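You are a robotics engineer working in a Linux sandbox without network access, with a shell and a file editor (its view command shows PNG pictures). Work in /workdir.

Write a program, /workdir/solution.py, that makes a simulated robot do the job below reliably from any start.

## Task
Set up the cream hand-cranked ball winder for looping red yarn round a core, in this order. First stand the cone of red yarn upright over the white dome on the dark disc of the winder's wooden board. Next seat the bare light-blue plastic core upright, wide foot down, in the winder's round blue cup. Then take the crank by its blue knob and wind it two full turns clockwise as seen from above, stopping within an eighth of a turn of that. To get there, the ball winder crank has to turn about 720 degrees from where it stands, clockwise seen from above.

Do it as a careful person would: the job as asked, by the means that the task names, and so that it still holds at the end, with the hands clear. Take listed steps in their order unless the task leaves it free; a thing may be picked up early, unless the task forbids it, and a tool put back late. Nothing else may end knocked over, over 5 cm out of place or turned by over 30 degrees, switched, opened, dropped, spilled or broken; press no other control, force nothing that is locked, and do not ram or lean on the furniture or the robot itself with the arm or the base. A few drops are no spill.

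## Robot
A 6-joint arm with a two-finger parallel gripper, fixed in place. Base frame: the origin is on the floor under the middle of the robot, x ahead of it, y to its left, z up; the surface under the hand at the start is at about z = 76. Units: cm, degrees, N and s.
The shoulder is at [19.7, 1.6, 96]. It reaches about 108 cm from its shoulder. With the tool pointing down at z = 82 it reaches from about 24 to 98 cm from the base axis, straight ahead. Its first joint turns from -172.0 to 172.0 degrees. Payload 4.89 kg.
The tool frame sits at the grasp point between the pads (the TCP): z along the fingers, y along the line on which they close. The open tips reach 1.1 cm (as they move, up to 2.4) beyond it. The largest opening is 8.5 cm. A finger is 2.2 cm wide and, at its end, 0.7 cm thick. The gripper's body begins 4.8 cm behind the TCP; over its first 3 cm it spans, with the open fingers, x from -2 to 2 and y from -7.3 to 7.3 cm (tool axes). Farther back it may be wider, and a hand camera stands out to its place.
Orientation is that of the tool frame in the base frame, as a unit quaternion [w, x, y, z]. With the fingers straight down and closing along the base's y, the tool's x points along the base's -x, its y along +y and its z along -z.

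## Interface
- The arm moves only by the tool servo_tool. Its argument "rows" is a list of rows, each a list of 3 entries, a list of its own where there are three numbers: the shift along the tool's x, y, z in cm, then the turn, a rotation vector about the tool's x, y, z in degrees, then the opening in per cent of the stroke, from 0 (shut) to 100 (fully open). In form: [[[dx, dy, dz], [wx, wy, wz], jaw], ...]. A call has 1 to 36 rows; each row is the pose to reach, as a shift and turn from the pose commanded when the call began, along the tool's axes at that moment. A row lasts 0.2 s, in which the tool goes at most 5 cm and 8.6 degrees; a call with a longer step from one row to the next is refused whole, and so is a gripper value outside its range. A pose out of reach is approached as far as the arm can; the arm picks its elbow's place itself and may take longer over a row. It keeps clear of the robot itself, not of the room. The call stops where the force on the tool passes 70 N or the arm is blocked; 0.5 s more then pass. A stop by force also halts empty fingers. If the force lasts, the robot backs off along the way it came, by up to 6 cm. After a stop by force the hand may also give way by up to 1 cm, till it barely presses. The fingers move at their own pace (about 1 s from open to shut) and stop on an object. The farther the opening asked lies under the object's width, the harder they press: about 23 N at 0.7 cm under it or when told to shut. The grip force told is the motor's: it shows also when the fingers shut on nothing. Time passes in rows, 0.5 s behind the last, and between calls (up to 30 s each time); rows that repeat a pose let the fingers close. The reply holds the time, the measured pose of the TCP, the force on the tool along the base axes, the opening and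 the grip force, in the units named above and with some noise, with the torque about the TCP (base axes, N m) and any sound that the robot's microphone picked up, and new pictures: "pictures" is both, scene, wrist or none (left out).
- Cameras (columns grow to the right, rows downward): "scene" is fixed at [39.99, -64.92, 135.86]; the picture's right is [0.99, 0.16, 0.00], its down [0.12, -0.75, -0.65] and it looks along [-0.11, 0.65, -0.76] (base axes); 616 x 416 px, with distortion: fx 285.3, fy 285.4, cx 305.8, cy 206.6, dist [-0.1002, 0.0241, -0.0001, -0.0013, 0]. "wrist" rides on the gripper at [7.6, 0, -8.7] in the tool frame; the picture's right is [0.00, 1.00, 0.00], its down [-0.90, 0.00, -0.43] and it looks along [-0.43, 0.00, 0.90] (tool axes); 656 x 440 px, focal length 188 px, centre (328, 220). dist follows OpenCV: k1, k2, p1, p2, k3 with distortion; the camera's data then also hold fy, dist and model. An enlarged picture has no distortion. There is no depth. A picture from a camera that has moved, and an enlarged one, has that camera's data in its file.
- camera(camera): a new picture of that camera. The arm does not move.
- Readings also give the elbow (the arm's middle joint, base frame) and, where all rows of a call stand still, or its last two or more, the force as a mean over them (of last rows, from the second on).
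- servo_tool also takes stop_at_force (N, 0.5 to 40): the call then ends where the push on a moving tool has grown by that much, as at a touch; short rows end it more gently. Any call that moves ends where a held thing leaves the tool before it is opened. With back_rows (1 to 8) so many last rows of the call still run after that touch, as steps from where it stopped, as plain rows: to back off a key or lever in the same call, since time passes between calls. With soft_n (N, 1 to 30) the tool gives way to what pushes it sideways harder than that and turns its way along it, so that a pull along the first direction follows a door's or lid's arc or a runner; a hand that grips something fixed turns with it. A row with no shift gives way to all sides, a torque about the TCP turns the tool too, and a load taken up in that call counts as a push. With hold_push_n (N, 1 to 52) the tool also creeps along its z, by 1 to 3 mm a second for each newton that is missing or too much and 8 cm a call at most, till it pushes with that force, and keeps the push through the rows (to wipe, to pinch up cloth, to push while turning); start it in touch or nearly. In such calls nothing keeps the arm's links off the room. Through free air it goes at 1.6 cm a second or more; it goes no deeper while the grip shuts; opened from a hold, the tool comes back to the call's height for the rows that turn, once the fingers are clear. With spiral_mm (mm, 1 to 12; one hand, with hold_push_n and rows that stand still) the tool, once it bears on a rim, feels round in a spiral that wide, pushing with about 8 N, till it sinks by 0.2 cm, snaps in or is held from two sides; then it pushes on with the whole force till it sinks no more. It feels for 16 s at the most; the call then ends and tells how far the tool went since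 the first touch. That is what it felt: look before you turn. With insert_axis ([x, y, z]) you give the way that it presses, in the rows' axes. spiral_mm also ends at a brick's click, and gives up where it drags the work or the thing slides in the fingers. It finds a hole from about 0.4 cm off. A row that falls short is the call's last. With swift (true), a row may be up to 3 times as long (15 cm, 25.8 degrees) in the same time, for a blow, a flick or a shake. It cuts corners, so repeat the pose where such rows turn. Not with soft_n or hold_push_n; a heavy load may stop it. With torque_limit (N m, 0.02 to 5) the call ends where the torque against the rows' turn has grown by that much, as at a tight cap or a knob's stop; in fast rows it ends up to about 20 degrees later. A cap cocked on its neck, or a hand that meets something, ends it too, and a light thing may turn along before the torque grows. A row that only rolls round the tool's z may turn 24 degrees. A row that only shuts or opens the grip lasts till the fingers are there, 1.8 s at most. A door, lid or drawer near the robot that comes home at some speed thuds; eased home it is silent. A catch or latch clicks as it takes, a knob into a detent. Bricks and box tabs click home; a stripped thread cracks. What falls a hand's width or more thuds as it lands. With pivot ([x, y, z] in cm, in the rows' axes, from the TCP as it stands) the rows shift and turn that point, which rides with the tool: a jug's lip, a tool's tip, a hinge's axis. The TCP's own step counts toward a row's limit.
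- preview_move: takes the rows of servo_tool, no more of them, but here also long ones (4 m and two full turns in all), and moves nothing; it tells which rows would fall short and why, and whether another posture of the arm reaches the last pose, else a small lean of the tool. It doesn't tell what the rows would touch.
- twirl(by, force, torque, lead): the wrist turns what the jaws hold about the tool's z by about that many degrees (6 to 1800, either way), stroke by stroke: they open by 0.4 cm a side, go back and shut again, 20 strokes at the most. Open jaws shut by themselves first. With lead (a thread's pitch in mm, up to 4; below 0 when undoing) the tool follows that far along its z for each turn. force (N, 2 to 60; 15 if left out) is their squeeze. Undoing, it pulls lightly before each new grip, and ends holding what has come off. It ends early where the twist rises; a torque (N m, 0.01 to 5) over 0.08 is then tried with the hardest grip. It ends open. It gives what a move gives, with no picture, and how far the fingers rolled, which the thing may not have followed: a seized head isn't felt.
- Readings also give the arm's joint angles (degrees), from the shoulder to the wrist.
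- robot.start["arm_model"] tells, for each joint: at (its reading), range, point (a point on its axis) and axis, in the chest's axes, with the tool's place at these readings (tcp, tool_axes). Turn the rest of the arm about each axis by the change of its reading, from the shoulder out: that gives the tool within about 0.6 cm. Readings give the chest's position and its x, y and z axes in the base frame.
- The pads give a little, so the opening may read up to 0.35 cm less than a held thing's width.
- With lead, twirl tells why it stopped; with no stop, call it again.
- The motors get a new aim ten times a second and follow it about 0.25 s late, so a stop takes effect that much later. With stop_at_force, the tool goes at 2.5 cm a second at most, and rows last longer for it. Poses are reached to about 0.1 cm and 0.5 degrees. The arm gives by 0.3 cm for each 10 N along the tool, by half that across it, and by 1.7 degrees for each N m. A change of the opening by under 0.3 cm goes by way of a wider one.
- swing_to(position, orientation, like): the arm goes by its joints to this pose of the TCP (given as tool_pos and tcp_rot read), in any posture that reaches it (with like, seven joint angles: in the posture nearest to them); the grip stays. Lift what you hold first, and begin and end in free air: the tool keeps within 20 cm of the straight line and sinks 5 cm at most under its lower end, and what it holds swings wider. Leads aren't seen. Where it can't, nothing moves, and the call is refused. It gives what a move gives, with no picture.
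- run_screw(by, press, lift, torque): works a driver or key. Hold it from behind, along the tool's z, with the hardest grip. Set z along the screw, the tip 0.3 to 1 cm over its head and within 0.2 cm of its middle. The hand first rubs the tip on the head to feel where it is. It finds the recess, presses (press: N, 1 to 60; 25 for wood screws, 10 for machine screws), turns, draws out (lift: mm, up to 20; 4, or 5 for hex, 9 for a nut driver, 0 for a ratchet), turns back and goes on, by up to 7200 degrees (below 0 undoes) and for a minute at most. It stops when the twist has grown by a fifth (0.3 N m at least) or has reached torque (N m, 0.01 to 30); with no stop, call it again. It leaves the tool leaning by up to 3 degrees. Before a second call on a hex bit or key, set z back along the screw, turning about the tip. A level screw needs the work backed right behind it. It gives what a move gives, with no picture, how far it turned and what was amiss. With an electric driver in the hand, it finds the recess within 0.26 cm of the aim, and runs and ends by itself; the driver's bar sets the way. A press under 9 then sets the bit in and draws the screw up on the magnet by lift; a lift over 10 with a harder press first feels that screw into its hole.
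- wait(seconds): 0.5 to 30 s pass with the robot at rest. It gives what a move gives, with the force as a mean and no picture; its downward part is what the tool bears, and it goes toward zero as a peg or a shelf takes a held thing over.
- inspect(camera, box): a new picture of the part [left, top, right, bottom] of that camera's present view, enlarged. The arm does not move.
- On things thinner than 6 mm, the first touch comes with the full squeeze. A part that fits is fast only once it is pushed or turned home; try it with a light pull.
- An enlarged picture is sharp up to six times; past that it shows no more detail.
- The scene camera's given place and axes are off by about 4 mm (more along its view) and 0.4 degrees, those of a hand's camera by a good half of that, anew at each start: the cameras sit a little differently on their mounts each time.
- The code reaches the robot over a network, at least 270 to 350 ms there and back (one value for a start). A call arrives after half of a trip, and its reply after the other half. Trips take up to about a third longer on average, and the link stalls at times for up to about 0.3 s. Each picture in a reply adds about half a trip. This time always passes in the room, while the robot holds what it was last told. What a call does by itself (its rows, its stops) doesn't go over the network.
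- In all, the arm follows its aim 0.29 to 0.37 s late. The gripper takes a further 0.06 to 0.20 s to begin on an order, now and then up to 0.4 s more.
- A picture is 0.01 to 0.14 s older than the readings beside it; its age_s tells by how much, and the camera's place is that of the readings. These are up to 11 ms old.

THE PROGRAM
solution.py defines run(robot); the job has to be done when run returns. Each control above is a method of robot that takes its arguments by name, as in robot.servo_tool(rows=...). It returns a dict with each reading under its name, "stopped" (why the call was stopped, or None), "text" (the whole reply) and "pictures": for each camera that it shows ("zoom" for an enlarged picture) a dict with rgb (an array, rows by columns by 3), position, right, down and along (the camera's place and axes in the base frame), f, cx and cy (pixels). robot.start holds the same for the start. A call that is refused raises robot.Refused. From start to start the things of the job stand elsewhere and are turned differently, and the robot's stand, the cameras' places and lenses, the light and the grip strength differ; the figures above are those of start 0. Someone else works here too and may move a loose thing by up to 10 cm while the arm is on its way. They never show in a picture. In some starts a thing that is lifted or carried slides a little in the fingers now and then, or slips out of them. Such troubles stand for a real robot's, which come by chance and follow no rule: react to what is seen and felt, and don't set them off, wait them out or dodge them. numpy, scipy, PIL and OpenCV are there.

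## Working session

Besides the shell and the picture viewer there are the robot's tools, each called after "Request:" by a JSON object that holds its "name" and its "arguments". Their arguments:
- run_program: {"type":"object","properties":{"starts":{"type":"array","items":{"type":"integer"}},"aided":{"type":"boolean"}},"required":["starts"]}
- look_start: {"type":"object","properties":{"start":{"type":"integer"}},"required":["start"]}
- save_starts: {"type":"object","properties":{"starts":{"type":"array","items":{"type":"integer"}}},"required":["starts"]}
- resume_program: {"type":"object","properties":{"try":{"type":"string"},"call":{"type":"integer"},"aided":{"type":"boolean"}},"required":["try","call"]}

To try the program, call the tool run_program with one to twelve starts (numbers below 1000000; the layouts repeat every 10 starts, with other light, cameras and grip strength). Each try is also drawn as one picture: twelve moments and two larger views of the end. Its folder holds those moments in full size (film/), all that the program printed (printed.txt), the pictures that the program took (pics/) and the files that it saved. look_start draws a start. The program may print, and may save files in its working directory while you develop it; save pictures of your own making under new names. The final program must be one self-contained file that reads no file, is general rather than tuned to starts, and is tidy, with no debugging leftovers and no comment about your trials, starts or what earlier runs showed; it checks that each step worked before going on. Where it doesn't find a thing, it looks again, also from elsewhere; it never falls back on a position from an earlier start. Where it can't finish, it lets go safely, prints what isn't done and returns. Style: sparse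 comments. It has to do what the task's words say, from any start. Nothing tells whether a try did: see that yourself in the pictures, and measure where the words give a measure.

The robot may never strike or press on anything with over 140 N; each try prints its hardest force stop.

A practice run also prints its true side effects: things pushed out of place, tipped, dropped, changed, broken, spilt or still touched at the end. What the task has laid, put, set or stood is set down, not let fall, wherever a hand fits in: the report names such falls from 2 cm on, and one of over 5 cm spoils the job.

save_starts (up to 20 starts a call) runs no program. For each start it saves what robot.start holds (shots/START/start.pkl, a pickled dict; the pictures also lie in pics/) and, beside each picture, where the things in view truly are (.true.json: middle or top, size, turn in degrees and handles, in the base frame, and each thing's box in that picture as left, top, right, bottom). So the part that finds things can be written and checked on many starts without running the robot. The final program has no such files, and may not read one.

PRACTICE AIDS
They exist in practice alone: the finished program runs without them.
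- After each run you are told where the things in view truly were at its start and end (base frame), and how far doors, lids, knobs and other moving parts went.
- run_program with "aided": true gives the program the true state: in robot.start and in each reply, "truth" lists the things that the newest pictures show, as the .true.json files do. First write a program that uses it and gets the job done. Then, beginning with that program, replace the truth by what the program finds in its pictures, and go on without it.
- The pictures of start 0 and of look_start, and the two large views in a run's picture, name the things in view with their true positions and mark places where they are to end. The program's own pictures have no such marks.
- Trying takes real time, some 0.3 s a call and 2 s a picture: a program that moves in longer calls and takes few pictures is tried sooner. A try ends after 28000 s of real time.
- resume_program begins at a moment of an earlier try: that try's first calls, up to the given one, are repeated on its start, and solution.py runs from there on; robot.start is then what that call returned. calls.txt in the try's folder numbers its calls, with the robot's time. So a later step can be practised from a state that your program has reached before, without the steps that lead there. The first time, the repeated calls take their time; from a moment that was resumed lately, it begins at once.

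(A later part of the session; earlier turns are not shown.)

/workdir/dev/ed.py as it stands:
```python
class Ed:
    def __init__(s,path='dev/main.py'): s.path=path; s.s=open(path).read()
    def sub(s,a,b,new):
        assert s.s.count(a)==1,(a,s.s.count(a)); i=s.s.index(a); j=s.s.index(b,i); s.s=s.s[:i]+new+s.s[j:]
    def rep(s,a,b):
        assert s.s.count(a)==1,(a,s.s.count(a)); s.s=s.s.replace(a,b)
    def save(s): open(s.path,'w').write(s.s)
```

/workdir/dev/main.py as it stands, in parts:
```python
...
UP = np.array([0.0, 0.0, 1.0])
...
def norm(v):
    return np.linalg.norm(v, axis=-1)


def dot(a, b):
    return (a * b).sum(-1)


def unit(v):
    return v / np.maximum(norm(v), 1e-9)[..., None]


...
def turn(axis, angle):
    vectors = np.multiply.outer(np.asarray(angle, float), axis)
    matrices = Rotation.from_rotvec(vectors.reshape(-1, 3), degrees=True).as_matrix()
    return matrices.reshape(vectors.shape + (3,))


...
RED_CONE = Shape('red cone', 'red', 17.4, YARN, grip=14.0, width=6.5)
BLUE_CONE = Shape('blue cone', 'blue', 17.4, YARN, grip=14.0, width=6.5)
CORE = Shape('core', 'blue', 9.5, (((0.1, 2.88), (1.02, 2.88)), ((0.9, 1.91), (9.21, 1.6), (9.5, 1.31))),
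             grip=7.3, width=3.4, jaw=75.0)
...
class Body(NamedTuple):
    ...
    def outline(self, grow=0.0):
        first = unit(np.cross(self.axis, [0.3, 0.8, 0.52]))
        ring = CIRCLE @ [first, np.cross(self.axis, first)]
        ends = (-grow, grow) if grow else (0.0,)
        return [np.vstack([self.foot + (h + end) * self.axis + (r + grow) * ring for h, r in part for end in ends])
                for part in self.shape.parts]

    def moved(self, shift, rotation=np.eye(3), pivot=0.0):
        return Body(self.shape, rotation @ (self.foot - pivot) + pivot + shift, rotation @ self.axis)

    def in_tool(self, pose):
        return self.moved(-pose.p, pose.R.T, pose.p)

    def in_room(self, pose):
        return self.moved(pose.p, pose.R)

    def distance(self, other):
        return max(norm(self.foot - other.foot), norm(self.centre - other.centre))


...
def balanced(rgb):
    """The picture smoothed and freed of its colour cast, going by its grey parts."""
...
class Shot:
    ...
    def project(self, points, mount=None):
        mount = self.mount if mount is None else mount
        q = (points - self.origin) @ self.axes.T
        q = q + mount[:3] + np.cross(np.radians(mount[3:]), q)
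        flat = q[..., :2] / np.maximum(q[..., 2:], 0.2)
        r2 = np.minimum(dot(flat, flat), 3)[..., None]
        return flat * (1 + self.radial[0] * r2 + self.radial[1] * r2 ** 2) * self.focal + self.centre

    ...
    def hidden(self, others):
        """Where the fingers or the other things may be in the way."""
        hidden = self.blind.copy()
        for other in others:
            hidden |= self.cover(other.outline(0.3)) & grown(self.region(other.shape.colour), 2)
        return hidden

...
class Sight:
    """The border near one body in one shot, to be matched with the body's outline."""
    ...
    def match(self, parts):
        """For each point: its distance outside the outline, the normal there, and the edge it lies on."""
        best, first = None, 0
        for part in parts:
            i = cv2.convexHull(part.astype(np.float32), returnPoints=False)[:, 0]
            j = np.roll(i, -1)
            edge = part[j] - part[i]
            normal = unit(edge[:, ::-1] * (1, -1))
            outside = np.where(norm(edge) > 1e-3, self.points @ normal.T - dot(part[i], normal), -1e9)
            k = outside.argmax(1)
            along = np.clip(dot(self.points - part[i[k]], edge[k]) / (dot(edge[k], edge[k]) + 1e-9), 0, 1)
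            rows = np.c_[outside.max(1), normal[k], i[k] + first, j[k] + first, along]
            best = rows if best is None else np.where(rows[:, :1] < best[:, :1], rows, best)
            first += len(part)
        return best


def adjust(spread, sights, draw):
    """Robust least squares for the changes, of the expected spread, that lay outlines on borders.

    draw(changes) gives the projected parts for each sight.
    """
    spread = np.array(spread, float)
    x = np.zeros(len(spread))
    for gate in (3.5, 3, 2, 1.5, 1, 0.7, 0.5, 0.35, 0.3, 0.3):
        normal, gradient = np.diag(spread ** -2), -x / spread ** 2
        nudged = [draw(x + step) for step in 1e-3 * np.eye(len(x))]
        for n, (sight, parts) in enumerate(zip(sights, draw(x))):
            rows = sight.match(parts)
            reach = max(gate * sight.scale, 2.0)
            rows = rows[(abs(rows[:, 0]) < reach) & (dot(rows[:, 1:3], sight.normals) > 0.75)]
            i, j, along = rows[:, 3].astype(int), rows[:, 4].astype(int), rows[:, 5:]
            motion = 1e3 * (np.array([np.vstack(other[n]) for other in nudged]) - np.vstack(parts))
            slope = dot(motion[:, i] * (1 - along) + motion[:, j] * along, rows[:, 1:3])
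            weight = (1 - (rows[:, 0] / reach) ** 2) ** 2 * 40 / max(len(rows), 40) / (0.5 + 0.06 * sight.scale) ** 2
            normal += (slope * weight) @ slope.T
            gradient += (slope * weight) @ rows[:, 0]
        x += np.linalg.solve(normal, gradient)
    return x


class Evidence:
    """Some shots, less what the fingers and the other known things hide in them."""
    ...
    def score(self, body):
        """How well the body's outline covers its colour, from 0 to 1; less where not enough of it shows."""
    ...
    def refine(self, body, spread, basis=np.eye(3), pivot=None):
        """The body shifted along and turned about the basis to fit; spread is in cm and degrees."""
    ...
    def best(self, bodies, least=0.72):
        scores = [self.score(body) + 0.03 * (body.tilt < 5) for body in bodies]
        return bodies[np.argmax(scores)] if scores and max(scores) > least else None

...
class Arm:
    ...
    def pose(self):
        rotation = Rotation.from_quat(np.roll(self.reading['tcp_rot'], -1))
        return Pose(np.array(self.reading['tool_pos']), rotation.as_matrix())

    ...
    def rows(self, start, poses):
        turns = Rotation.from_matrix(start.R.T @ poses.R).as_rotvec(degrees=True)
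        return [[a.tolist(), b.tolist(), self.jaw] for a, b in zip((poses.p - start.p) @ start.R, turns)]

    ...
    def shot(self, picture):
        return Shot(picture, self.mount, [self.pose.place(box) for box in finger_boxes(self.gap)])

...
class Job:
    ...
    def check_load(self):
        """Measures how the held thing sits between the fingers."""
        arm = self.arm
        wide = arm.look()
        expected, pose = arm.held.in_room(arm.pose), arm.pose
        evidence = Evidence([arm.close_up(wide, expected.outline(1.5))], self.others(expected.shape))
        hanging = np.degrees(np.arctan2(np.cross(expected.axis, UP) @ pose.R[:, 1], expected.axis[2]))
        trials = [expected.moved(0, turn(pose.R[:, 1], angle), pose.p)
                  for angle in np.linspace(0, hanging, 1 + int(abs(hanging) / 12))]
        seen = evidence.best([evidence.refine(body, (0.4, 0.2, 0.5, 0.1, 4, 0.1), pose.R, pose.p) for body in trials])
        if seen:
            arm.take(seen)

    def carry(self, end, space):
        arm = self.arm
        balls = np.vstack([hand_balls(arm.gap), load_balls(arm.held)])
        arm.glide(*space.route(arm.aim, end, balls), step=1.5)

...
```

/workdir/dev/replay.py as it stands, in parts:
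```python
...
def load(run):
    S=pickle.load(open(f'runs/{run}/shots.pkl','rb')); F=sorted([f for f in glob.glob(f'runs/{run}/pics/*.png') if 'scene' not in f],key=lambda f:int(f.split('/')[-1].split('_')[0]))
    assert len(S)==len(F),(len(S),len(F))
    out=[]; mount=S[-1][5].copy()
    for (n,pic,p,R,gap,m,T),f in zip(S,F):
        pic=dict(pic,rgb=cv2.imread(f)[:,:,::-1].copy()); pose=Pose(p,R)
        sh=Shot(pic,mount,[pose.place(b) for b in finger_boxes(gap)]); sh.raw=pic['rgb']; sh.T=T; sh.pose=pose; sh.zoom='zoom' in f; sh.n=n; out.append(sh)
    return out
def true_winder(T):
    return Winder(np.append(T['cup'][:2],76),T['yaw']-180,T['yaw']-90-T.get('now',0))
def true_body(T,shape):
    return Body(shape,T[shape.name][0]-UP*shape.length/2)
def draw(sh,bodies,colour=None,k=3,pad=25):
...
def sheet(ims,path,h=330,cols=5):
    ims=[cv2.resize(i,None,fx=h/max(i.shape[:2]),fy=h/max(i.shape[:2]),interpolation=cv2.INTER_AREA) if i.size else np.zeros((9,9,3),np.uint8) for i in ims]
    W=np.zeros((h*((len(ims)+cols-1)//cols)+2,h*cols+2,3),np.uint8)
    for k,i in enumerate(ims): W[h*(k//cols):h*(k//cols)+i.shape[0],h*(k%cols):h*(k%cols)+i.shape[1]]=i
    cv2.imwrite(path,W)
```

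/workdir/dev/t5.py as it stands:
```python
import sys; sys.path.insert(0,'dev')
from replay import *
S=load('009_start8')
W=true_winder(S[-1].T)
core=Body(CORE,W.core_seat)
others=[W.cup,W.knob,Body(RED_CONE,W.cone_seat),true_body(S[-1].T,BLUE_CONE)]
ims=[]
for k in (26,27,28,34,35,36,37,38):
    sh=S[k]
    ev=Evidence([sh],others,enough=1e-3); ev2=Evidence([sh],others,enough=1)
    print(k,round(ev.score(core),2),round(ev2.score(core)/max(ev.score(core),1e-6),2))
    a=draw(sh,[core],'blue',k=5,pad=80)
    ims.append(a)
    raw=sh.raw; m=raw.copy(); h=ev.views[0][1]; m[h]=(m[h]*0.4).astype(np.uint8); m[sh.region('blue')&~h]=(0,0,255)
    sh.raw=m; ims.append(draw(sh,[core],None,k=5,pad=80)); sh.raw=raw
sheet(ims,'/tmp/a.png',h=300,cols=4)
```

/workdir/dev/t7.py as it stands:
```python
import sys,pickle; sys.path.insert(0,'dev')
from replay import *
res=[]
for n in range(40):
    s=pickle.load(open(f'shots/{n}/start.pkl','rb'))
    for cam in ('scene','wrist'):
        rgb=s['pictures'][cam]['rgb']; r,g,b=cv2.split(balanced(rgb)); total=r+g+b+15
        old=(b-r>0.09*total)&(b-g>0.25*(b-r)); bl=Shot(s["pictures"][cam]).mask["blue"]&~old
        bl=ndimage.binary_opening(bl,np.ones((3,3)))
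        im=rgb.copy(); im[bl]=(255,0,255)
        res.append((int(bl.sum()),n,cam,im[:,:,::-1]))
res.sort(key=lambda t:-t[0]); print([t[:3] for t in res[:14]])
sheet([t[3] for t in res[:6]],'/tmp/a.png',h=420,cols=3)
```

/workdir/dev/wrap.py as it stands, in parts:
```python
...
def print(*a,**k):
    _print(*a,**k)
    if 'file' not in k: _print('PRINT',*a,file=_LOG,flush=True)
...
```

```bash
cd /workdir; grep -v route runs/010_start0/log.txt | cut -c1-260 | sed -n '10,200p' | grep -v '^setting'
```

```text
locate core [1, 3, 5, 7, 9] core c=[89.1, -27.7, 80.8] tilt=0.0 ERR=[0.17, -0.18, 0.06] truetilt=0 True [0.95] [0.96, 0.96, 0.95, 0.8] cpu 2.3
hold [89.1, -27.7, 83.3] az=150 lean=0 cpu 0.6
recheck call 18 core c=[89.0, -27.6, 80.8] tilt=0.0 ERR=[0.07, -0.14, 0.06] truetilt=0 [0.97, 0.97, 0.97, 0.97] cpu 0.5
recheck call 21 core c=[89.0, -27.7, 80.8] tilt=0.0 ERR=[0.06, -0.18, 0.06] truetilt=0 [0.98, 0.98, 0.98, 0.67] cpu 0.5
picked call 22 gap 3.47 22.3 held [-0.04, -0.0, 7.28] [0.002, 0.0, -1.0]
load call 25 [0.12, -0.0, 7.2] [-0.0, 0.0, -1.0] core c=[88.9, -27.6, 83.3] tilt=0.1 ERR=[0.05, -0.02, 0.1] truetilt=0 [0.99] gap 3.47
load call 28 [0.28, -0.0, 7.03] [-0.006, 0.0, -1.0] core c=[55.8, -22.1, 90.3] tilt=0.1 ERR=[-0.05, 0.09, 0.26] truetilt=0 [1.0] gap 3.47
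   call 32 t 104.0 stopped in row 9: the force on the tool changed by as much as was asked; the commanded pose now lies on the row's line, as far along as the tool got [] [55.94, -22.27, 88.69] [0.2, -0.5, 0.9] gap 3.47
OFF 0.25 0 touched True foot [-0.29, 0.09, 0.24] true [-0.2, -0.1, 0.05] 0 [-0.3, -0.2, 0.0] [-0.01, -0.01, 0.02]
load call 37 [0.24, -0.0, 7.06] [-0.002, 0.0, -1.0] core c=[56.0, -22.1, 90.2] tilt=0.1 ERR=[-0.05, 0.08, 0.22] truetilt=0 [1.0] gap 3.47
   call 39 t 115.3 stopped in row 5: the force on the tool changed by as much as was asked; the commanded pose now lies on the row's line, as far along as the tool got [] [56.51, -22.06, 90.08] [-0.1, 0.6, 1.3] gap 3.47
OFF 0.4 90 touched True foot [0.31, 0.29, 1.6] true [0.4, 0.2, 1.45] 0 [-0.1, 0.7, 0.1] [0.05, 0.02, 0.01]
   call 41 t 134.0 stopped in row 3: it sank and bears again, or is held from two sides; the commanded pose is now the measured one [] [55.84, -22.03, 88.87] [0.1, 0.0, 0.8] gap 3.47
clock: 134.0
tool_pos: [55.84, -22.03, 88.87]
tcp_rot: [-0.006, 0.383, 0.924, 0.004]
wrist_force: [0.1, 0.0, 0.8]
mean force: [-1.87, -0.21, 7.37]
moment: [0.05, 0.06, 0.01]
finger_gap: 3.47
grasp_force: 22.6
joint angles: [-38.2, 16.2, 0.0, 110.9, 126.2, 89.7, 6.7]
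elbow: [15.46, -6.93, 136.72]
joints allow a turn about the tool's z of: [160.0, -180.0]
the tool went since the first touch: [-0.66, 0.02, -1.2]
chest position: [-0.01, 0.01, 95.99]
chest axes: [[1.0, 0.0, 0.0], [0.0, 1.0, 0.0], [0.0, 0.0, 1.0]]
stopped in row 3: it sank and bears again, or is held from two sides; the commanded pose is now the measured one
STOP stopped in row 3: it sank and bears again, or is held from two sides; the commanded pose is now the measured one
   after foot [-0.43, 0.41, 0.4] true [-0.3, 0.2, 0.25] 5 [0.1, 0.0, 0.8] [0.05, 0.06, 0.01]
load call 45 [-0.04, -0.0, 7.19] [0.046, -0.0, -0.999] core c=[56.1, -22.2, 90.0] tilt=3.0 ERR=[-0.06, 0.06, 0.04] truetilt=6 [0.99] gap 3.47
   call 49 t 146.6 stopped in row 5: the force on the tool changed by as much as was asked; the commanded pose now lies on the row's line, as far along as the tool got [] [56.52, -22.86, 90.07] [0.5, -0.1, 0.3] gap 3.47
OFF 0.55 180 touched True foot [0.27, -0.42, 1.46] true [0.3, -0.5, 1.45] 3 [-0.2, -0.4, 0.4] [0.02, 0.03, 0.01]
   call 51 t 164.8 stopped in row 3: it sank and bears again, or is held from two sides; the commanded pose is now the measured one [] [56.19, -22.35, 88.63] [-0.9, 0.1, 0.2] gap 3.47
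clock: 164.8
tool_pos: [56.19, -22.35, 88.63]
tcp_rot: [-0.023, 0.382, 0.924, 0.008]
wrist_force: [-0.9, 0.1, 0.2]
mean force: [-0.06, 1.0, 7.22]
moment: [0.05, 0.02, 0.01]
finger_gap: 3.47
grasp_force: 22.9
joint angles: [-38.2, 17.6, 0.0, 108.7, 123.6, 89.8, 6.7]
elbow: [16.66, -7.35, 136.51]
joints allow a turn about the tool's z of: [160.0, -180.0]
the tool went since the first touch: [-0.33, 0.43, -1.42]
chest position: [-0.01, 0.01, 95.99]
chest axes: [[1.0, 0.0, 0.0], [0.0, 1.0, 0.0], [0.0, 0.0, 1.0]]
stopped in row 3: it sank and bears again, or is held from two sides; the commanded pose is now the measured one
STOP stopped in row 3: it sank and bears again, or is held from two sides; the commanded pose is now the measured one
   after foot [-0.09, 0.04, 0.04] true [0.0, -0.1, -0.05] 0 [-0.9, 0.1, 0.2] [0.05, 0.02, 0.01]
load call 55 [-0.13, -0.0, 7.09] [0.05, -0.0, -0.999] core c=[56.1, -22.3, 90.2] tilt=0.3 ERR=[0.02, -0.09, 0.11] truetilt=0 [1.0] gap 3.47
   call 58 t 176.5 stopped in row 5: the force on the tool changed by as much as was asked; the commanded pose now lies on the row's line, as far along as the tool got [] [55.76, -22.83, 90.03] [-0.2, -0.4, 0.2] gap 3.47
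OFF 0.7 270 touched True foot [-0.45, -0.52, 1.53] true [-0.4, -0.5, 1.35] 0 [-0.9, 0.5, 0.4] [0.0, -0.03, 0.0]
   call 60 t 192.6 stopped in row 3: it sank and bears again, or is held from two sides; the commanded pose is now the measured one [] [56.1, -22.48, 88.63] [1.6, -0.8, 1.0] gap 3.47
clock: 192.6
tool_pos: [56.1, -22.48, 88.63]
tcp_rot: [-0.023, 0.382, 0.924, 0.011]
wrist_force: [1.6, -0.8, 1.0]
mean force: [-0.09, 0.32, 7.02]
moment: [0.0, -0.03, 0.01]
finger_gap: 3.47
grasp_force: 23.3
joint angles: [-38.5, 17.6, 0.0, 108.8, 123.5, 89.4, 6.3]
elbow: [16.49, -7.36, 136.52]
joints allow a turn about the tool's z of: [160.0, -180.0]
the tool went since the first touch: [0.33, 0.34, -1.39]
chest position: [-0.01, 0.01, 95.99]
chest axes: [[1.0, 0.0, 0.0], [0.0, 1.0, 0.0], [0.0, 0.0, 1.0]]
stopped in row 3: it sank and bears again, or is held from two sides; the commanded pose is now the measured one
STOP stopped in row 3: it sank and bears again, or is held from two sides; the commanded pose is now the measured one
   after foot [-0.1, -0.12, 0.13] true [-0.1, -0.2, 0.05] 0 [1.6, -0.8, 1.0] [0.0, -0.03, 0.01]
load call 64 [-0.14, -0.0, 7.08] [0.051, -0.0, -0.999] core c=[56.0, -22.2, 90.1] tilt=0.2 ERR=[0.01, -0.07, 0.12] truetilt=0 [1.0] gap 3.47
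   call 68 t 205.2 stopped in row 5: the force on the tool changed by as much as was asked; the commanded pose now lies on the row's line, as far along as the tool got [] [55.74, -21.88, 89.98] [0.6, -0.2, 0.2] gap 3.47
OFF 0.7 0 touched True foot [-0.47, 0.49, 1.49] true [-0.5, 0.4, 1.35] 1 [-0.8, 0.4, 0.1] [-0.01, 0.0, -0.01]
clock: 224.2
tool_pos: [56.17, -21.38, 89.95]
tcp_rot: [-0.022, 0.382, 0.924, 0.011]
wrist_force: [-1.5, -1.6, 7.6]
mean force: [0.94, -0.49, 7.68]
moment: [0.01, -0.04, -0.01]
finger_gap: 3.47
grasp_force: 22.6
joint angles: [-37.6, 16.0, 0.0, 108.6, 121.9, 89.4, 7.4]
elbow: [15.6, -6.76, 136.83]
joints allow a turn about the tool's z of: [160.0, -180.0]
the tool went since the first touch: [0.42, 0.51, 0.0]
chest position: [-0.03, 0.01, 95.99]
chest axes: [[1.0, 0.0, 0.0002], [0.0, 1.0, 0.0], [-0.0002, 0.0, 1.0]]
STOP None
   after foot [-0.01, 0.96, 1.46] true [0.0, 0.9, 1.45] 4 [-1.5, -1.6, 7.6] [0.01, -0.04, -0.01]
load call 74 [-0.1, -0.0, 6.82] [0.051, -0.0, -0.999] core c=[56.0, -22.1, 90.1] tilt=0.2 ERR=[-0.05, 0.01, 0.39] truetilt=4 [1.0] gap 3.47
   call 77 t 235.5 stopped in row 4: the force on the tool changed by as much as was asked; the commanded pose now lies on the row's line, as far along as the tool got [] [56.16, -21.35, 89.99] [0.1, -0.4, 0.5] gap 3.47
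OFF 1.0 45 touched True foot [-0.05, 1.02, 1.77] true [0.0, 0.9, 1.45] 4 [-0.5, -0.9, 0.6] [-0.01, 0.0, -0.03]
clock: 254.4
tool_pos: [56.14, -21.0, 89.87]
tcp_rot: [-0.026, 0.382, 0.924, 0.012]
wrist_force: [0.5, 2.3, 8.9]
mean force: [0.03, -0.8, 7.76]
moment: [0.24, -0.05, 0.03]
finger_gap: 3.47
grasp_force: 22.3
joint angles: [-37.3, 16.1, 0.0, 108.5, 121.3, 89.4, 7.6]
elbow: [15.76, -6.34, 136.74]
joints allow a turn about the tool's z of: [160.0, -180.0]
the tool went since the first touch: [-0.05, 0.41, -0.1]
chest position: [-0.02, 0.02, 95.99]
chest axes: [[1.0, 0.0, 0.0002], [0.0, 1.0, -0.0001], [-0.0002, 0.0001, 1.0]]
STOP None
   after foot [-0.1, 1.4, 1.65] true [0.0, 1.3, 1.35] 1 [0.5, 2.3, 8.9] [0.24, -0.05, 0.03]
load call 83 [-0.16, -0.0, 6.88] [0.057, -0.0, -0.998] core c=[56.0, -21.0, 94.0] tilt=0.2 ERR=[-0.04, -0.07, 0.2] truetilt=0 [1.0] gap 3.47
load call 86 [-0.25, -0.0, 6.98] [0.056, -0.0, -0.998] core c=[54.5, -13.5, 89.7] tilt=0.2 ERR=[0.12, -0.12, 0.09] truetilt=0 [0.99] gap 3.47
   call 91 t 276.2 stopped in row 10: the force on the tool changed by as much as was asked; the commanded pose now lies on the row's line, as far along as the tool got [] [56.19, -22.31, 88.5] [-0.2, -0.3, -0.5] gap 3.47
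release call 91 foot [56.08, -22.23, 81.52] F [-0.2, -0.3, -0.5] t 276.2
```

```bash
cd /workdir; cat > dev/t8.py <<'E'
import sys; sys.path.insert(0,'dev')
from replay import *
S=load('009_start8'); W=true_winder(S[-1].T)
others=[W.cup,W.knob,Body(RED_CONE,W.cone_seat),true_body(S[-1].T,BLUE_CONE)]
held=Body(CORE,np.array([3.05,0,6.7]),unit(np.array([-0.403,0,-0.915])))
ims=[]
for k,sh in enumerate(S):
    if sh.n in (53,57) and sh.zoom:
        exp=held.in_room(sh.pose); ev=Evidence([sh],others)
        b=ev.refine(exp,(0.4,0.2,0.5,0.1,4,0.1),sh.pose.R,sh.pose.p); h=b.in_tool(sh.pose)
        print(k,sh.n,np.round(h.foot,2),np.round(h.axis,3),round(b.tilt,1),np.round(b.centre-sh.T['core'][0],2),sh.T['core'][1],round(ev.score(b),2),round(ev.score(exp),2),np.round(exp.centre-sh.T['core'][0],2))
        ims+= [draw(sh,[exp],'blue',k=2,pad=80),draw(sh,[b],'blue',k=2,pad=80)]
sheet(ims,'/tmp/a.png',h=600,cols=2)
E
python3 dev/t8.py
```

```text
23 53 [ 2.81 -0.01  7.3 ] [-0.218  0.    -0.976] 11.1 [-0.33  0.44 -0.51] 0 0.94 0.93 [-0.09  0.05  0.03]
25 57 [ 3.06 -0.07  6.67] [-0.402  0.    -0.916] 10.9 [-0.09  0.03  0.15] 11 0.98 0.97 [-0.02  0.05  0.11]
```

View /tmp/a.png

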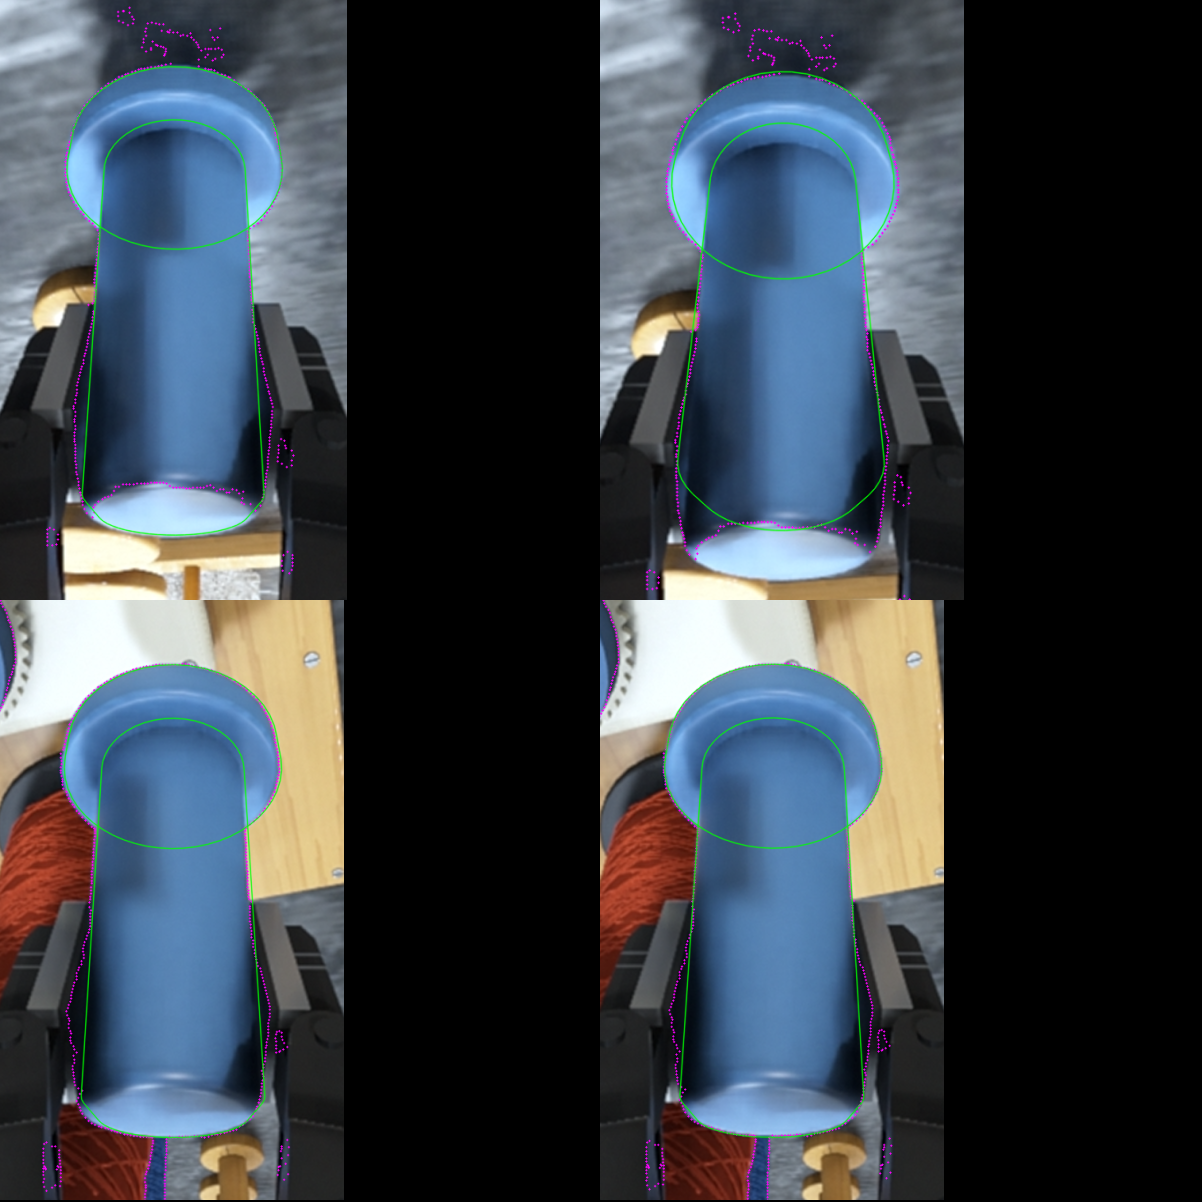

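```bash
cd /workdir; python3 - <<'E'
import sys; sys.path.insert(0,'dev')
from ed import Ed
e=Ed()
e.sub("        # Overexposure bleaches","        self.contrast =","""        # Blue plastic looks pale where it faces the light.
        pale = ~blue & (b > 170) & (b - r > np.where(picture['rgb'][..., 2] > 240, 0.02, 0.04) * total)
        blue |= adjoining(despeckled(pale), blue)
""")
e.rep('''def adjoining(''','''def despeckled(mask):
    return cv2.morphologyEx(mask.view(np.uint8), cv2.MORPH_OPEN, np.ones((3, 3))).view(bool)


def adjoining(''')
e.rep("mask = ndimage.binary_opening(self.mask[colour], np.ones((3, 3)))","mask = despeckled(self.mask[colour])")
e.save()
E
python3 dev/t8.py; python3 dev/t5.py; python3 dev/t7.py
cat > dev/t9.py <<'E'
import sys,re; sys.path.insert(0,'dev')
from replay import *
for run in sys.argv[1:]:
    S=load(run); W=true_winder(S[-1].T); print(run)
    held=None
    for line in open(f'runs/{run}/log.txt'):
        if line.startswith('picked'):
            a,b=[np.array(eval(x)) for x in re.findall(r'\[[^]]*\]',line)]; held=Body(CORE if ' gap 3' in line else RED_CONE,a,unit(b))
        if line.startswith('load call'):
            n=int(line.split()[2]); sh=[s for s in S if s.n==n][-1]
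            others=[b for b in [W.cup,W.knob,true_body(sh.T,RED_CONE),true_body(S[-1].T,BLUE_CONE)] if b.shape!=held.shape]
            exp=held.in_room(sh.pose); ev=Evidence([sh],others)
            b=ev.refine(exp,(0.4,0.2,0.5,0.1,4,0.1),sh.pose.R,sh.pose.p); h=b.in_tool(sh.pose); t=sh.T[held.shape.name]
            print('  ',held.shape.name,n,'err',np.round(b.centre-t[0],2),'tilt',round(b.tilt,1),t[1],'score',round(ev.score(b),2),'| unchanged',np.round(exp.centre-t[0],2),round(exp.tilt,1),round(ev.score(exp),2))
E
python3 dev/t9.py 008_start7 009_start1 009_start8 009_start13 009_start15 010_start0
```

```text
23 53 [ 2.81 -0.01  7.29] [-0.216  0.    -0.976] 11.3 [-0.33  0.45 -0.51] 0 0.94 0.93 [-0.09  0.05  0.03]
25 57 [ 3.06 -0.07  6.67] [-0.402  0.    -0.916] 10.9 [-0.09  0.03  0.15] 11 0.98 0.97 [-0.02  0.05  0.11]
26 0.95 0.26
27 0.87 0.28
28 0.77 0.27
34 0.88 0.31
35 0.51 0.33
36 0.87 0.27
37 0.0 0.0
38 0.79 0.28
[(7698, 39, 'scene'), (5071, 4, 'scene'), (4381, 7, 'scene'), (2191, 3, 'scene'), (1827, 10, 'scene'), (1600, 21, 'scene'), (1502, 34, 'scene'), (1315, 26, 'scene'), (1303, 27, 'scene'), (1066, 16, 'scene'), (1066, 36, 'scene'), (1052, 8, 'scene'), (965, 17, 'scene'), (940, 29, 'scene')]
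008_start7
   red cone 21 err [-0.15  0.14  0.24] tilt 0.5 0 score 0.99 | unchanged [-0.01  0.07  0.03] 0.1 0.98
   red cone 24 err [-0.09  0.05  0.25] tilt 0.2 1 score 0.99 | unchanged [-0.01  0.04  0.07] 0.7 0.99
   core 45 err [-0.04  0.18  0.06] tilt 0.7 0 score 0.99 | unchanged [-0.16  0.12  0.06] 0.0 0.97
   core 49 err [0.02 0.21 0.01] tilt 0.9 1 score 0.99 | unchanged [-0.06  0.19  0.02] 1.3 0.98
009_start1
   red cone 26 err [-0.11  0.    0.17] tilt 0.5 1 score 0.82 | unchanged [-0.08 -0.01 -0.04] 0.1 0.82
   red cone 30 err [-0.14 -0.04  0.2 ] tilt 0.3 1 score 0.82 | unchanged [-0.09 -0.07  0.01] 0.5 0.82
   core 56 err [-0.16  0.04  0.  ] tilt 0.4 0 score 0.99 | unchanged [-0.01  0.02 -0.06] 0.1 0.97
   core 60 err [ 0.12 -0.19  0.17] tilt 1.4 0 score 0.99 | unchanged [ 0.07 -0.04  0.  ] 0.5 0.98
009_start8
   red cone 25 err [-0.01  0.03  0.28] tilt 0.3 0 score 0.99 | unchanged [-0.01  0.04  0.04] 0.0 0.99
   red cone 28 err [-0.11  0.07  0.36] tilt 0.3 0 score 1.0 | unchanged [-0.15  0.03  0.11] 0.3 0.99
   core 53 err [-0.33  0.45 -0.51] tilt 11.3 0 score 0.94 | unchanged [-0.09  0.05  0.03] 0.0 0.93
   core 57 err [-0.09  0.03  0.15] tilt 10.9 11 score 0.98 | unchanged [-0.02  0.05  0.11] 11.0 0.97
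009_start13
   red cone 26 err [-0.16  0.12 -1.03] tilt 2.9 0 score 0.84 | unchanged [ 0.01 -0.05 -0.08] 0.1 0.88
   red cone 46 err [-0.   -0.12  0.15] tilt 1.1 0 score 1.0 | unchanged [-0.02 -0.02 -0.06] 0.1 0.99
   red cone 49 err [-0.01 -0.01  0.24] tilt 0.1 1 score 1.0 | unchanged [-0.02  0.07 -0.05] 1.1 0.99
   core 70 err [-0.1  -0.15  0.13] tilt 0.3 0 score 0.99 | unchanged [-0.01  0.01  0.01] 0.2 0.97
   core 91 err [-0.33 -0.11  0.12] tilt 96.3 98 score 0.99 | unchanged [-0.32 -0.06  0.23] 98.2 0.99
   core 95 err [-0.06 -0.05  0.18] tilt 4.0 5 score 1.0 | unchanged [-0.12 -0.22  0.37] 5.3 0.98
009_start15
   red cone 26 err [0.05 0.07 0.3 ] tilt 0.4 0 score 0.86 | unchanged [ 0.02 -0.01  0.01] 0.3 0.85
   red cone 29 err [0.05 0.11 0.11] tilt 0.1 1 score 0.83 | unchanged [ 0.01  0.08 -0.05] 0.7 0.83
   core 50 err [ 0.02  0.11 -0.03] tilt 0.4 0 score 0.99 | unchanged [-0.05  0.12 -0.09] 0.1 0.98
   core 54 err [ 0.08  0.14 -0.02] tilt 0.3 1 score 0.99 | unchanged [-0.01  0.15  0.03] 0.6 0.98Traceback (most recent call last):
  File "/workdir/dev/t9.py", line 4, in <module>
    S=load(run); W=true_winder(S[-1].T); print(run)
  File "/workdir/dev/replay.py", line 5, in load
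    assert len(S)==len(F),(len(S),len(F))
           ^^^^^^^^^^^^^^
AssertionError: (37, 42)
```

```bash
cd /workdir; cat > dev/t10.py <<'E'
import sys; sys.path.insert(0,'dev')
from replay import *
ims=[]
for run,k in (('009_start8',23),('009_start8',35),('009_start13',None)):
    S=load(run)
    sh=S[k] if k else [s for s in S if s.n==26][-1]
    r,g,b=cv2.split(balanced(sh.raw)); total=r+g+b+15
    bluish=b-g>0.25*(b-r); blue=bluish&(b-r>0.09*total)
    pale=~blue&(b>170)&(b-r>np.where(sh.raw[...,2]>240,0.02,0.04)*total)
    im=sh.raw.copy(); im[blue]=(0,0,255); im[despeckled(pale)]=(255,0,255); im[sh.mask['red']]=(255,0,0); im[sh.blind]//=2
    ims+=[sh.raw[:,:,::-1],im[:,:,::-1]]
sheet(ims,'/tmp/a.png',h=440,cols=3)
E
python3 dev/t10.py
```

```text
(no output)
```

View /tmp/a.png

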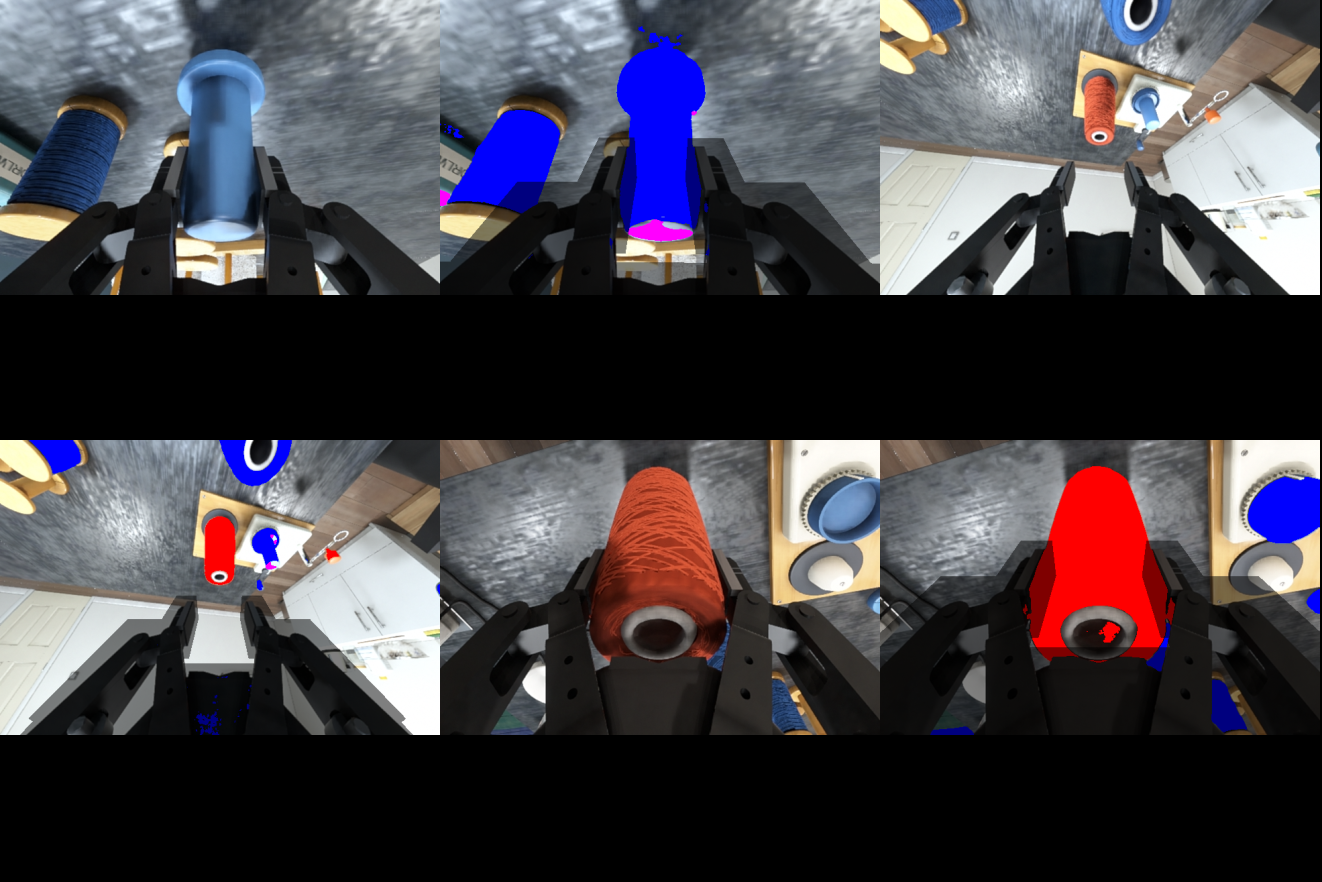

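```bash
cd /workdir; python3 - <<'E'
import sys; sys.path.insert(0,'dev')
from ed import Ed
e=Ed()
e.rep("pale = ~blue & (b > 170)","pale = ~blue & (b > 140)")
e.rep("(share > 0.3)[labels]","(share > 0.25)[labels]")
e.rep("for gate in (3.5, 3, 2, 1.5, 1, 0.7, 0.5, 0.35, 0.3, 0.3):","for gate in np.maximum(1.75 * spread[:3].max() * 0.77 ** np.arange(11), 0.3):")
e.sub("        trials = [expected.moved(0, turn(pose.R","    def carry(","""        angles = (-10, 10, *np.linspace(0, hanging, 1 + int(abs(hanging) / 10)))
        trials = [expected.moved(-slide * UP, turn(pose.R[:, 1], angle), pose.p)
                  for angle in angles for slide in (0, 1, 2)]
        trials = [expected] + [evidence.refine(body, (0.4, 0.2, 0.5, 0.1, 4, 0.1), pose.R, pose.p) for body in trials]
        seen = max(trials, key=lambda body: evidence.score(body) - 0.04 * body.distance(expected))
        if evidence.score(seen) > 0.7:
            arm.take(seen)

""")
e.save()
E
cat > dev/t9.py <<'E'
import sys,re,time; sys.path.insert(0,'dev')
from replay import *
class A:
    take=Arm.take
    def look(s): return s.sh
    def close_up(s,w,p): return s.sh
class J:
    def others(s,shape): return s.o
rng=np.random.default_rng(0)
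for run in sys.argv[1:]:
    S=load(run); W=true_winder(S[-1].T); print(run)
    held=None
    for line in open(f'runs/{run}/log.txt'):
        if line.startswith('picked'):
            a,b=[np.array(eval(x)) for x in re.findall(r'\[[^]]*\]',line)]; held=Body(CORE if ' gap 3' in line else RED_CONE,a,unit(b))
        if line.startswith('load call'):
            n=int(line.split()[2]); sh=[s for s in S if s.n==n][-1]
            j=J(); j.arm=A(); j.arm.sh=sh; j.arm.pose=sh.pose
            j.o=[b for b in [W.cup,W.knob,true_body(sh.T,RED_CONE),true_body(S[-1].T,BLUE_CONE)] if b.shape!=held.shape]
            out=[]; t0=time.time()
            for sl,an in ((0,0),(.5,0),(1.5,0),(0,4),(0,-8),(1,12)):
                j.arm.held=held.in_room(sh.pose).moved(sl*UP,turn(sh.pose.R[:,1],an),sh.pose.p).in_tool(sh.pose)
                Job.check_load(j); d=j.arm.held.in_room(sh.pose).foot-held.in_room(sh.pose).foot
                out.append(f'{norm(d[:2]):.2f}/{d[2]:+.1f}')
            print('  ',held.shape.name[:4],n,*out,round((time.time()-t0)/6,1))
E
python3 dev/t9.py 008_start7 009_start1 009_start8 009_start13 009_start15; python3 dev/t5.py
```

```text
008_start7
   red  21 0.02/+0.2 0.03/+0.2 0.01/+1.5 0.01/+0.2 1.95/+0.1 0.01/+0.2 0.3
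   red  24 0.01/-0.0 0.01/+0.5 0.02/+1.5 0.98/+0.1 1.96/+0.1 0.04/+0.2 0.4
   core 45 0.10/+0.0 0.12/+0.3 0.14/+0.4 0.11/+0.1 0.11/+0.1 0.12/+0.2 0.6
   core 49 0.02/+0.0 0.08/+0.2 0.10/+0.4 0.06/-0.0 0.07/+0.1 0.08/+0.2 0.4
009_start1
   red  26 0.00/+0.0 0.00/+0.5 0.00/+1.5 0.97/+0.0 1.94/+0.1 2.90/+1.3 0.3
   red  30 0.00/+0.0 0.00/+0.5 0.00/+1.5 0.97/+0.1 1.95/+0.1 2.90/+1.4 0.3
   core 56 0.11/-0.0 0.13/+0.2 0.15/+0.3 0.11/+0.0 0.11/-0.0 0.13/+0.2 0.4
   core 60 0.03/+0.0 0.00/+0.5 0.05/+0.3 0.02/+0.1 0.04/+0.2 0.19/+0.2 0.4
009_start8
   red  25 0.00/+0.0 0.00/+0.5 0.00/+1.5 0.03/+0.2 1.95/+0.1 0.02/+0.2 0.3
   red  28 0.00/+0.0 0.00/+0.5 0.00/+1.5 0.11/+0.2 1.95/+0.1 0.10/+0.2 0.3
   core 53 0.00/+0.0 0.07/+0.1 0.07/+0.1 0.51/+0.0 0.48/-0.5 0.04/+0.1 0.4
   core 57 0.02/+0.0 0.02/+0.1 0.03/+0.1 0.09/+0.0 0.01/+0.0 0.07/+0.0 0.4
009_start13
   red  26 0.00/+0.0 0.00/+0.5 0.00/+1.5 0.05/+0.2 1.95/+0.1 0.06/+0.2 0.2
   red  46 0.09/+0.2 0.00/+0.5 0.00/+1.5 0.09/+0.2 1.95/+0.1 0.08/+0.2 0.3
   red  49 0.00/+0.0 0.00/+0.5 0.00/+1.5 0.10/+0.3 0.14/+0.3 0.10/+0.3 0.2
   core 70 0.12/+0.0 0.15/+0.3 0.16/+0.4 0.14/+0.2 0.13/+0.1 0.15/+0.2 0.3
   core 91 0.00/+0.0 0.08/-0.3 0.88/+1.9 0.01/-0.5 0.09/+1.0 0.34/-0.3 1.3
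   core 95 0.28/+0.1 0.27/+0.2 0.27/+0.2 0.29/-0.0 0.98/+0.0 0.27/+0.3 0.3
009_start15
   red  26 0.00/+0.0 0.01/+0.3 0.01/+1.5 0.98/+0.0 1.96/+0.2 0.03/+0.3 0.3
   red  29 0.00/+0.0 0.00/+0.5 0.00/+1.5 0.98/+0.0 1.96/+0.1 2.92/+1.3 0.3
   core 50 0.06/+0.1 0.07/+0.3 0.09/+0.5 0.06/+0.0 0.06/+0.0 0.08/+0.3 0.4
   core 54 0.07/-0.0 0.08/+0.2 0.10/+0.3 0.07/+0.0 0.06/-0.2 0.08/+0.1 0.4
26 0.9 0.26
27 0.87 0.28
28 0.77 0.27
34 0.87 0.31
35 0.51 0.33
36 0.87 0.27
37 0.0 0.0
38 0.78 0.28
```

```bash
cd /workdir; python3 - <<'E'
import sys; sys.path.insert(0,'dev')
from ed import Ed
e=Ed()
e.rep("""            first += len(part)
        return best
""","""            first += len(part)
        return best[dot(best[:, 1:3], self.normals) > 0.75]

    def support(self, body):
        \"\"\"How many of the points lie on the body's outline.\"\"\"
        outside = self.match([self.shot.project(part) for part in body.outline()])[:, 0]
        return np.exp(-(outside / (1 + 0.05 * self.scale)) ** 2).sum()
""")
e.rep("""For each point: its distance outside the outline, the normal there, and the edge it lies on.""","""For the points that face as the outline does: their distance outside it, its normal and its edge.""")
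e.rep("rows = rows[(abs(rows[:, 0]) < reach) & (dot(rows[:, 1:3], sight.normals) > 0.75)]","rows = rows[abs(rows[:, 0]) < reach]")
e.sub("        evidence = Evidence([arm.close_up(wide, expected","        hanging =","""        shot, others = arm.close_up(wide, expected.outline(1.5)), self.others(expected.shape)
        evidence, sight = Evidence([shot], others), Sight(shot, expected, shot.hidden(others))
""")
e.sub("        trials = [expected] + [evidence.refine","        if evidence.score(seen) > 0.7","""        trials = [evidence.refine(body, (0.4, 0.2, 0.5, 0.1, 4, 0.1), pose.R, pose.p) for body in trials]
        seen = max(trials, key=lambda body: sight.support(body) / (1 + 0.05 * body.distance(expected)))
""")
e.save()
E
python3 dev/t9.py 008_start7 009_start1 009_start8 009_start13 009_start15
```

```text
008_start7
   red  21 0.13/-0.4 0.03/+0.2 0.03/+0.2 0.15/-0.5 0.16/-0.5 0.03/+0.2 0.3
   red  24 0.07/+0.2 0.07/+0.2 0.07/+0.2 0.08/+0.2 0.08/+0.2 0.07/+0.2 0.3
   core 45 0.10/+0.0 0.11/+0.1 0.11/+0.2 0.10/-0.1 0.11/+0.1 0.12/+0.2 0.4
   core 49 0.06/-0.0 0.07/+0.0 0.07/+0.0 0.06/-0.0 0.06/-0.0 0.06/+0.0 0.5
009_start1
   red  26 0.15/-0.5 0.16/-0.5 0.16/-0.5 0.17/-0.6 0.18/-0.6 0.19/-0.6 0.3
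   red  30 0.07/+0.2 0.07/+0.2 0.07/+0.2 0.07/+0.2 0.08/+0.2 0.07/+0.2 0.3
   core 56 0.12/+0.1 0.12/+0.1 0.12/+0.1 0.11/+0.1 0.11/+0.1 0.12/+0.1 0.5
   core 60 0.07/+0.2 0.09/+0.2 0.10/+0.2 0.10/+0.2 0.02/+0.2 0.19/+0.2 0.4
009_start8
   red  25 0.19/-0.6 0.20/-0.5 0.20/-0.5 0.21/-0.6 0.22/-0.7 0.22/-0.7 0.3
   red  28 0.23/-0.4 0.13/+0.3 0.13/+0.3 0.25/-0.5 0.26/-0.5 0.13/+0.2 0.3
   core 53 0.05/+0.1 0.07/+0.1 0.07/+0.1 0.01/+0.1 0.07/+0.1 0.04/+0.1 0.4
   core 57 0.02/+0.0 0.01/+0.0 0.01/+0.0 0.03/+0.0 0.02/+0.0 0.01/+0.0 0.6
009_start13
   red  26 0.21/-0.9 0.21/-0.9 0.13/-0.5 0.21/-1.0 0.21/-0.9 0.20/-1.0 0.3
   red  46 0.10/+0.2 0.10/+0.2 0.10/+0.2 0.10/+0.2 0.11/+0.2 0.10/+0.2 0.3
   red  49 0.12/+0.3 0.12/+0.3 0.13/+0.3 0.13/+0.3 0.13/+0.3 0.13/+0.3 0.3
   core 70 0.13/+0.1 0.14/+0.2 0.15/+0.3 0.14/+0.2 0.14/+0.2 0.15/+0.2 0.4
   core 91 0.00/-0.3 0.11/-0.3 0.11/-0.3 0.13/-0.3 0.10/-0.3 0.26/-0.3 1.2
   core 95 0.27/-0.2 0.27/-0.1 0.27/-0.1 0.28/-0.1 0.29/-0.2 0.28/-0.2 0.3
009_start15
   red  26 0.00/+0.3 0.06/+0.0 0.06/+0.0 0.17/-0.5 0.00/+0.3 0.01/+0.3 0.4
   red  29 0.17/-0.5 0.06/+0.2 0.06/+0.2 0.19/-0.5 0.20/-0.6 0.21/-0.6 0.3
   core 50 0.06/+0.1 0.07/+0.1 0.07/+0.1 0.06/+0.0 0.06/+0.0 0.06/+0.1 0.4
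   core 54 0.07/-0.0 0.07/+0.0 0.07/+0.0 0.06/-0.1 0.07/-0.1 0.07/-0.0 0.5
```

```bash
cd /workdir; cat > dev/t8.py <<'E'
import sys; sys.path.insert(0,'dev')
from replay import *
ims=[]
for run,n in (('009_start13',26),('009_start8',25)):
    S=load(run); W=true_winder(S[-1].T)
    held=Body(RED_CONE,np.array([0,0,14.02]),-UP)
    sh=[s for s in S if s.n==n][-1]
    exp=held.in_room(sh.pose); ev=Evidence([sh],[]); si=Sight(sh,exp,sh.blind)
    for sl in (0,1,2):
        b=ev.refine(exp.moved(-sl*UP),(0.4,0.2,0.5,0.1,4,0.1),sh.pose.R,sh.pose.p); h=b.in_tool(sh.pose)
        print(np.round(h.foot,2),np.round(h.axis,3),round(si.support(b),1),len(si.points))
        sh.borders['red']=(si.points,si.normals)
        ims+=[draw(sh,[b],'red',k=2,pad=30)]
sheet(ims,'/tmp/a.png',h=420,cols=3)
E
python3 dev/t8.py
```

```text
[-1.000e-02 -6.000e-02  1.377e+01] [ 0. -0. -1.] 59.8 143
[-0.24 -0.06 14.98] [ 0.047  0.    -0.999] 66.1 143
[-0.3  -0.06 15.34] [ 0.058  0.    -0.998] 61.9 143
[ 4.000e-02 -1.000e-02  1.378e+01] [ 0.006 -0.    -1.   ] 123.9 143
[-1.300e-01 -1.000e-02  1.469e+01] [ 0.042 -0.    -0.999] 130.6 143
[-1.800e-01 -1.000e-02  1.499e+01] [ 0.051 -0.    -0.999] 129.0 143
```

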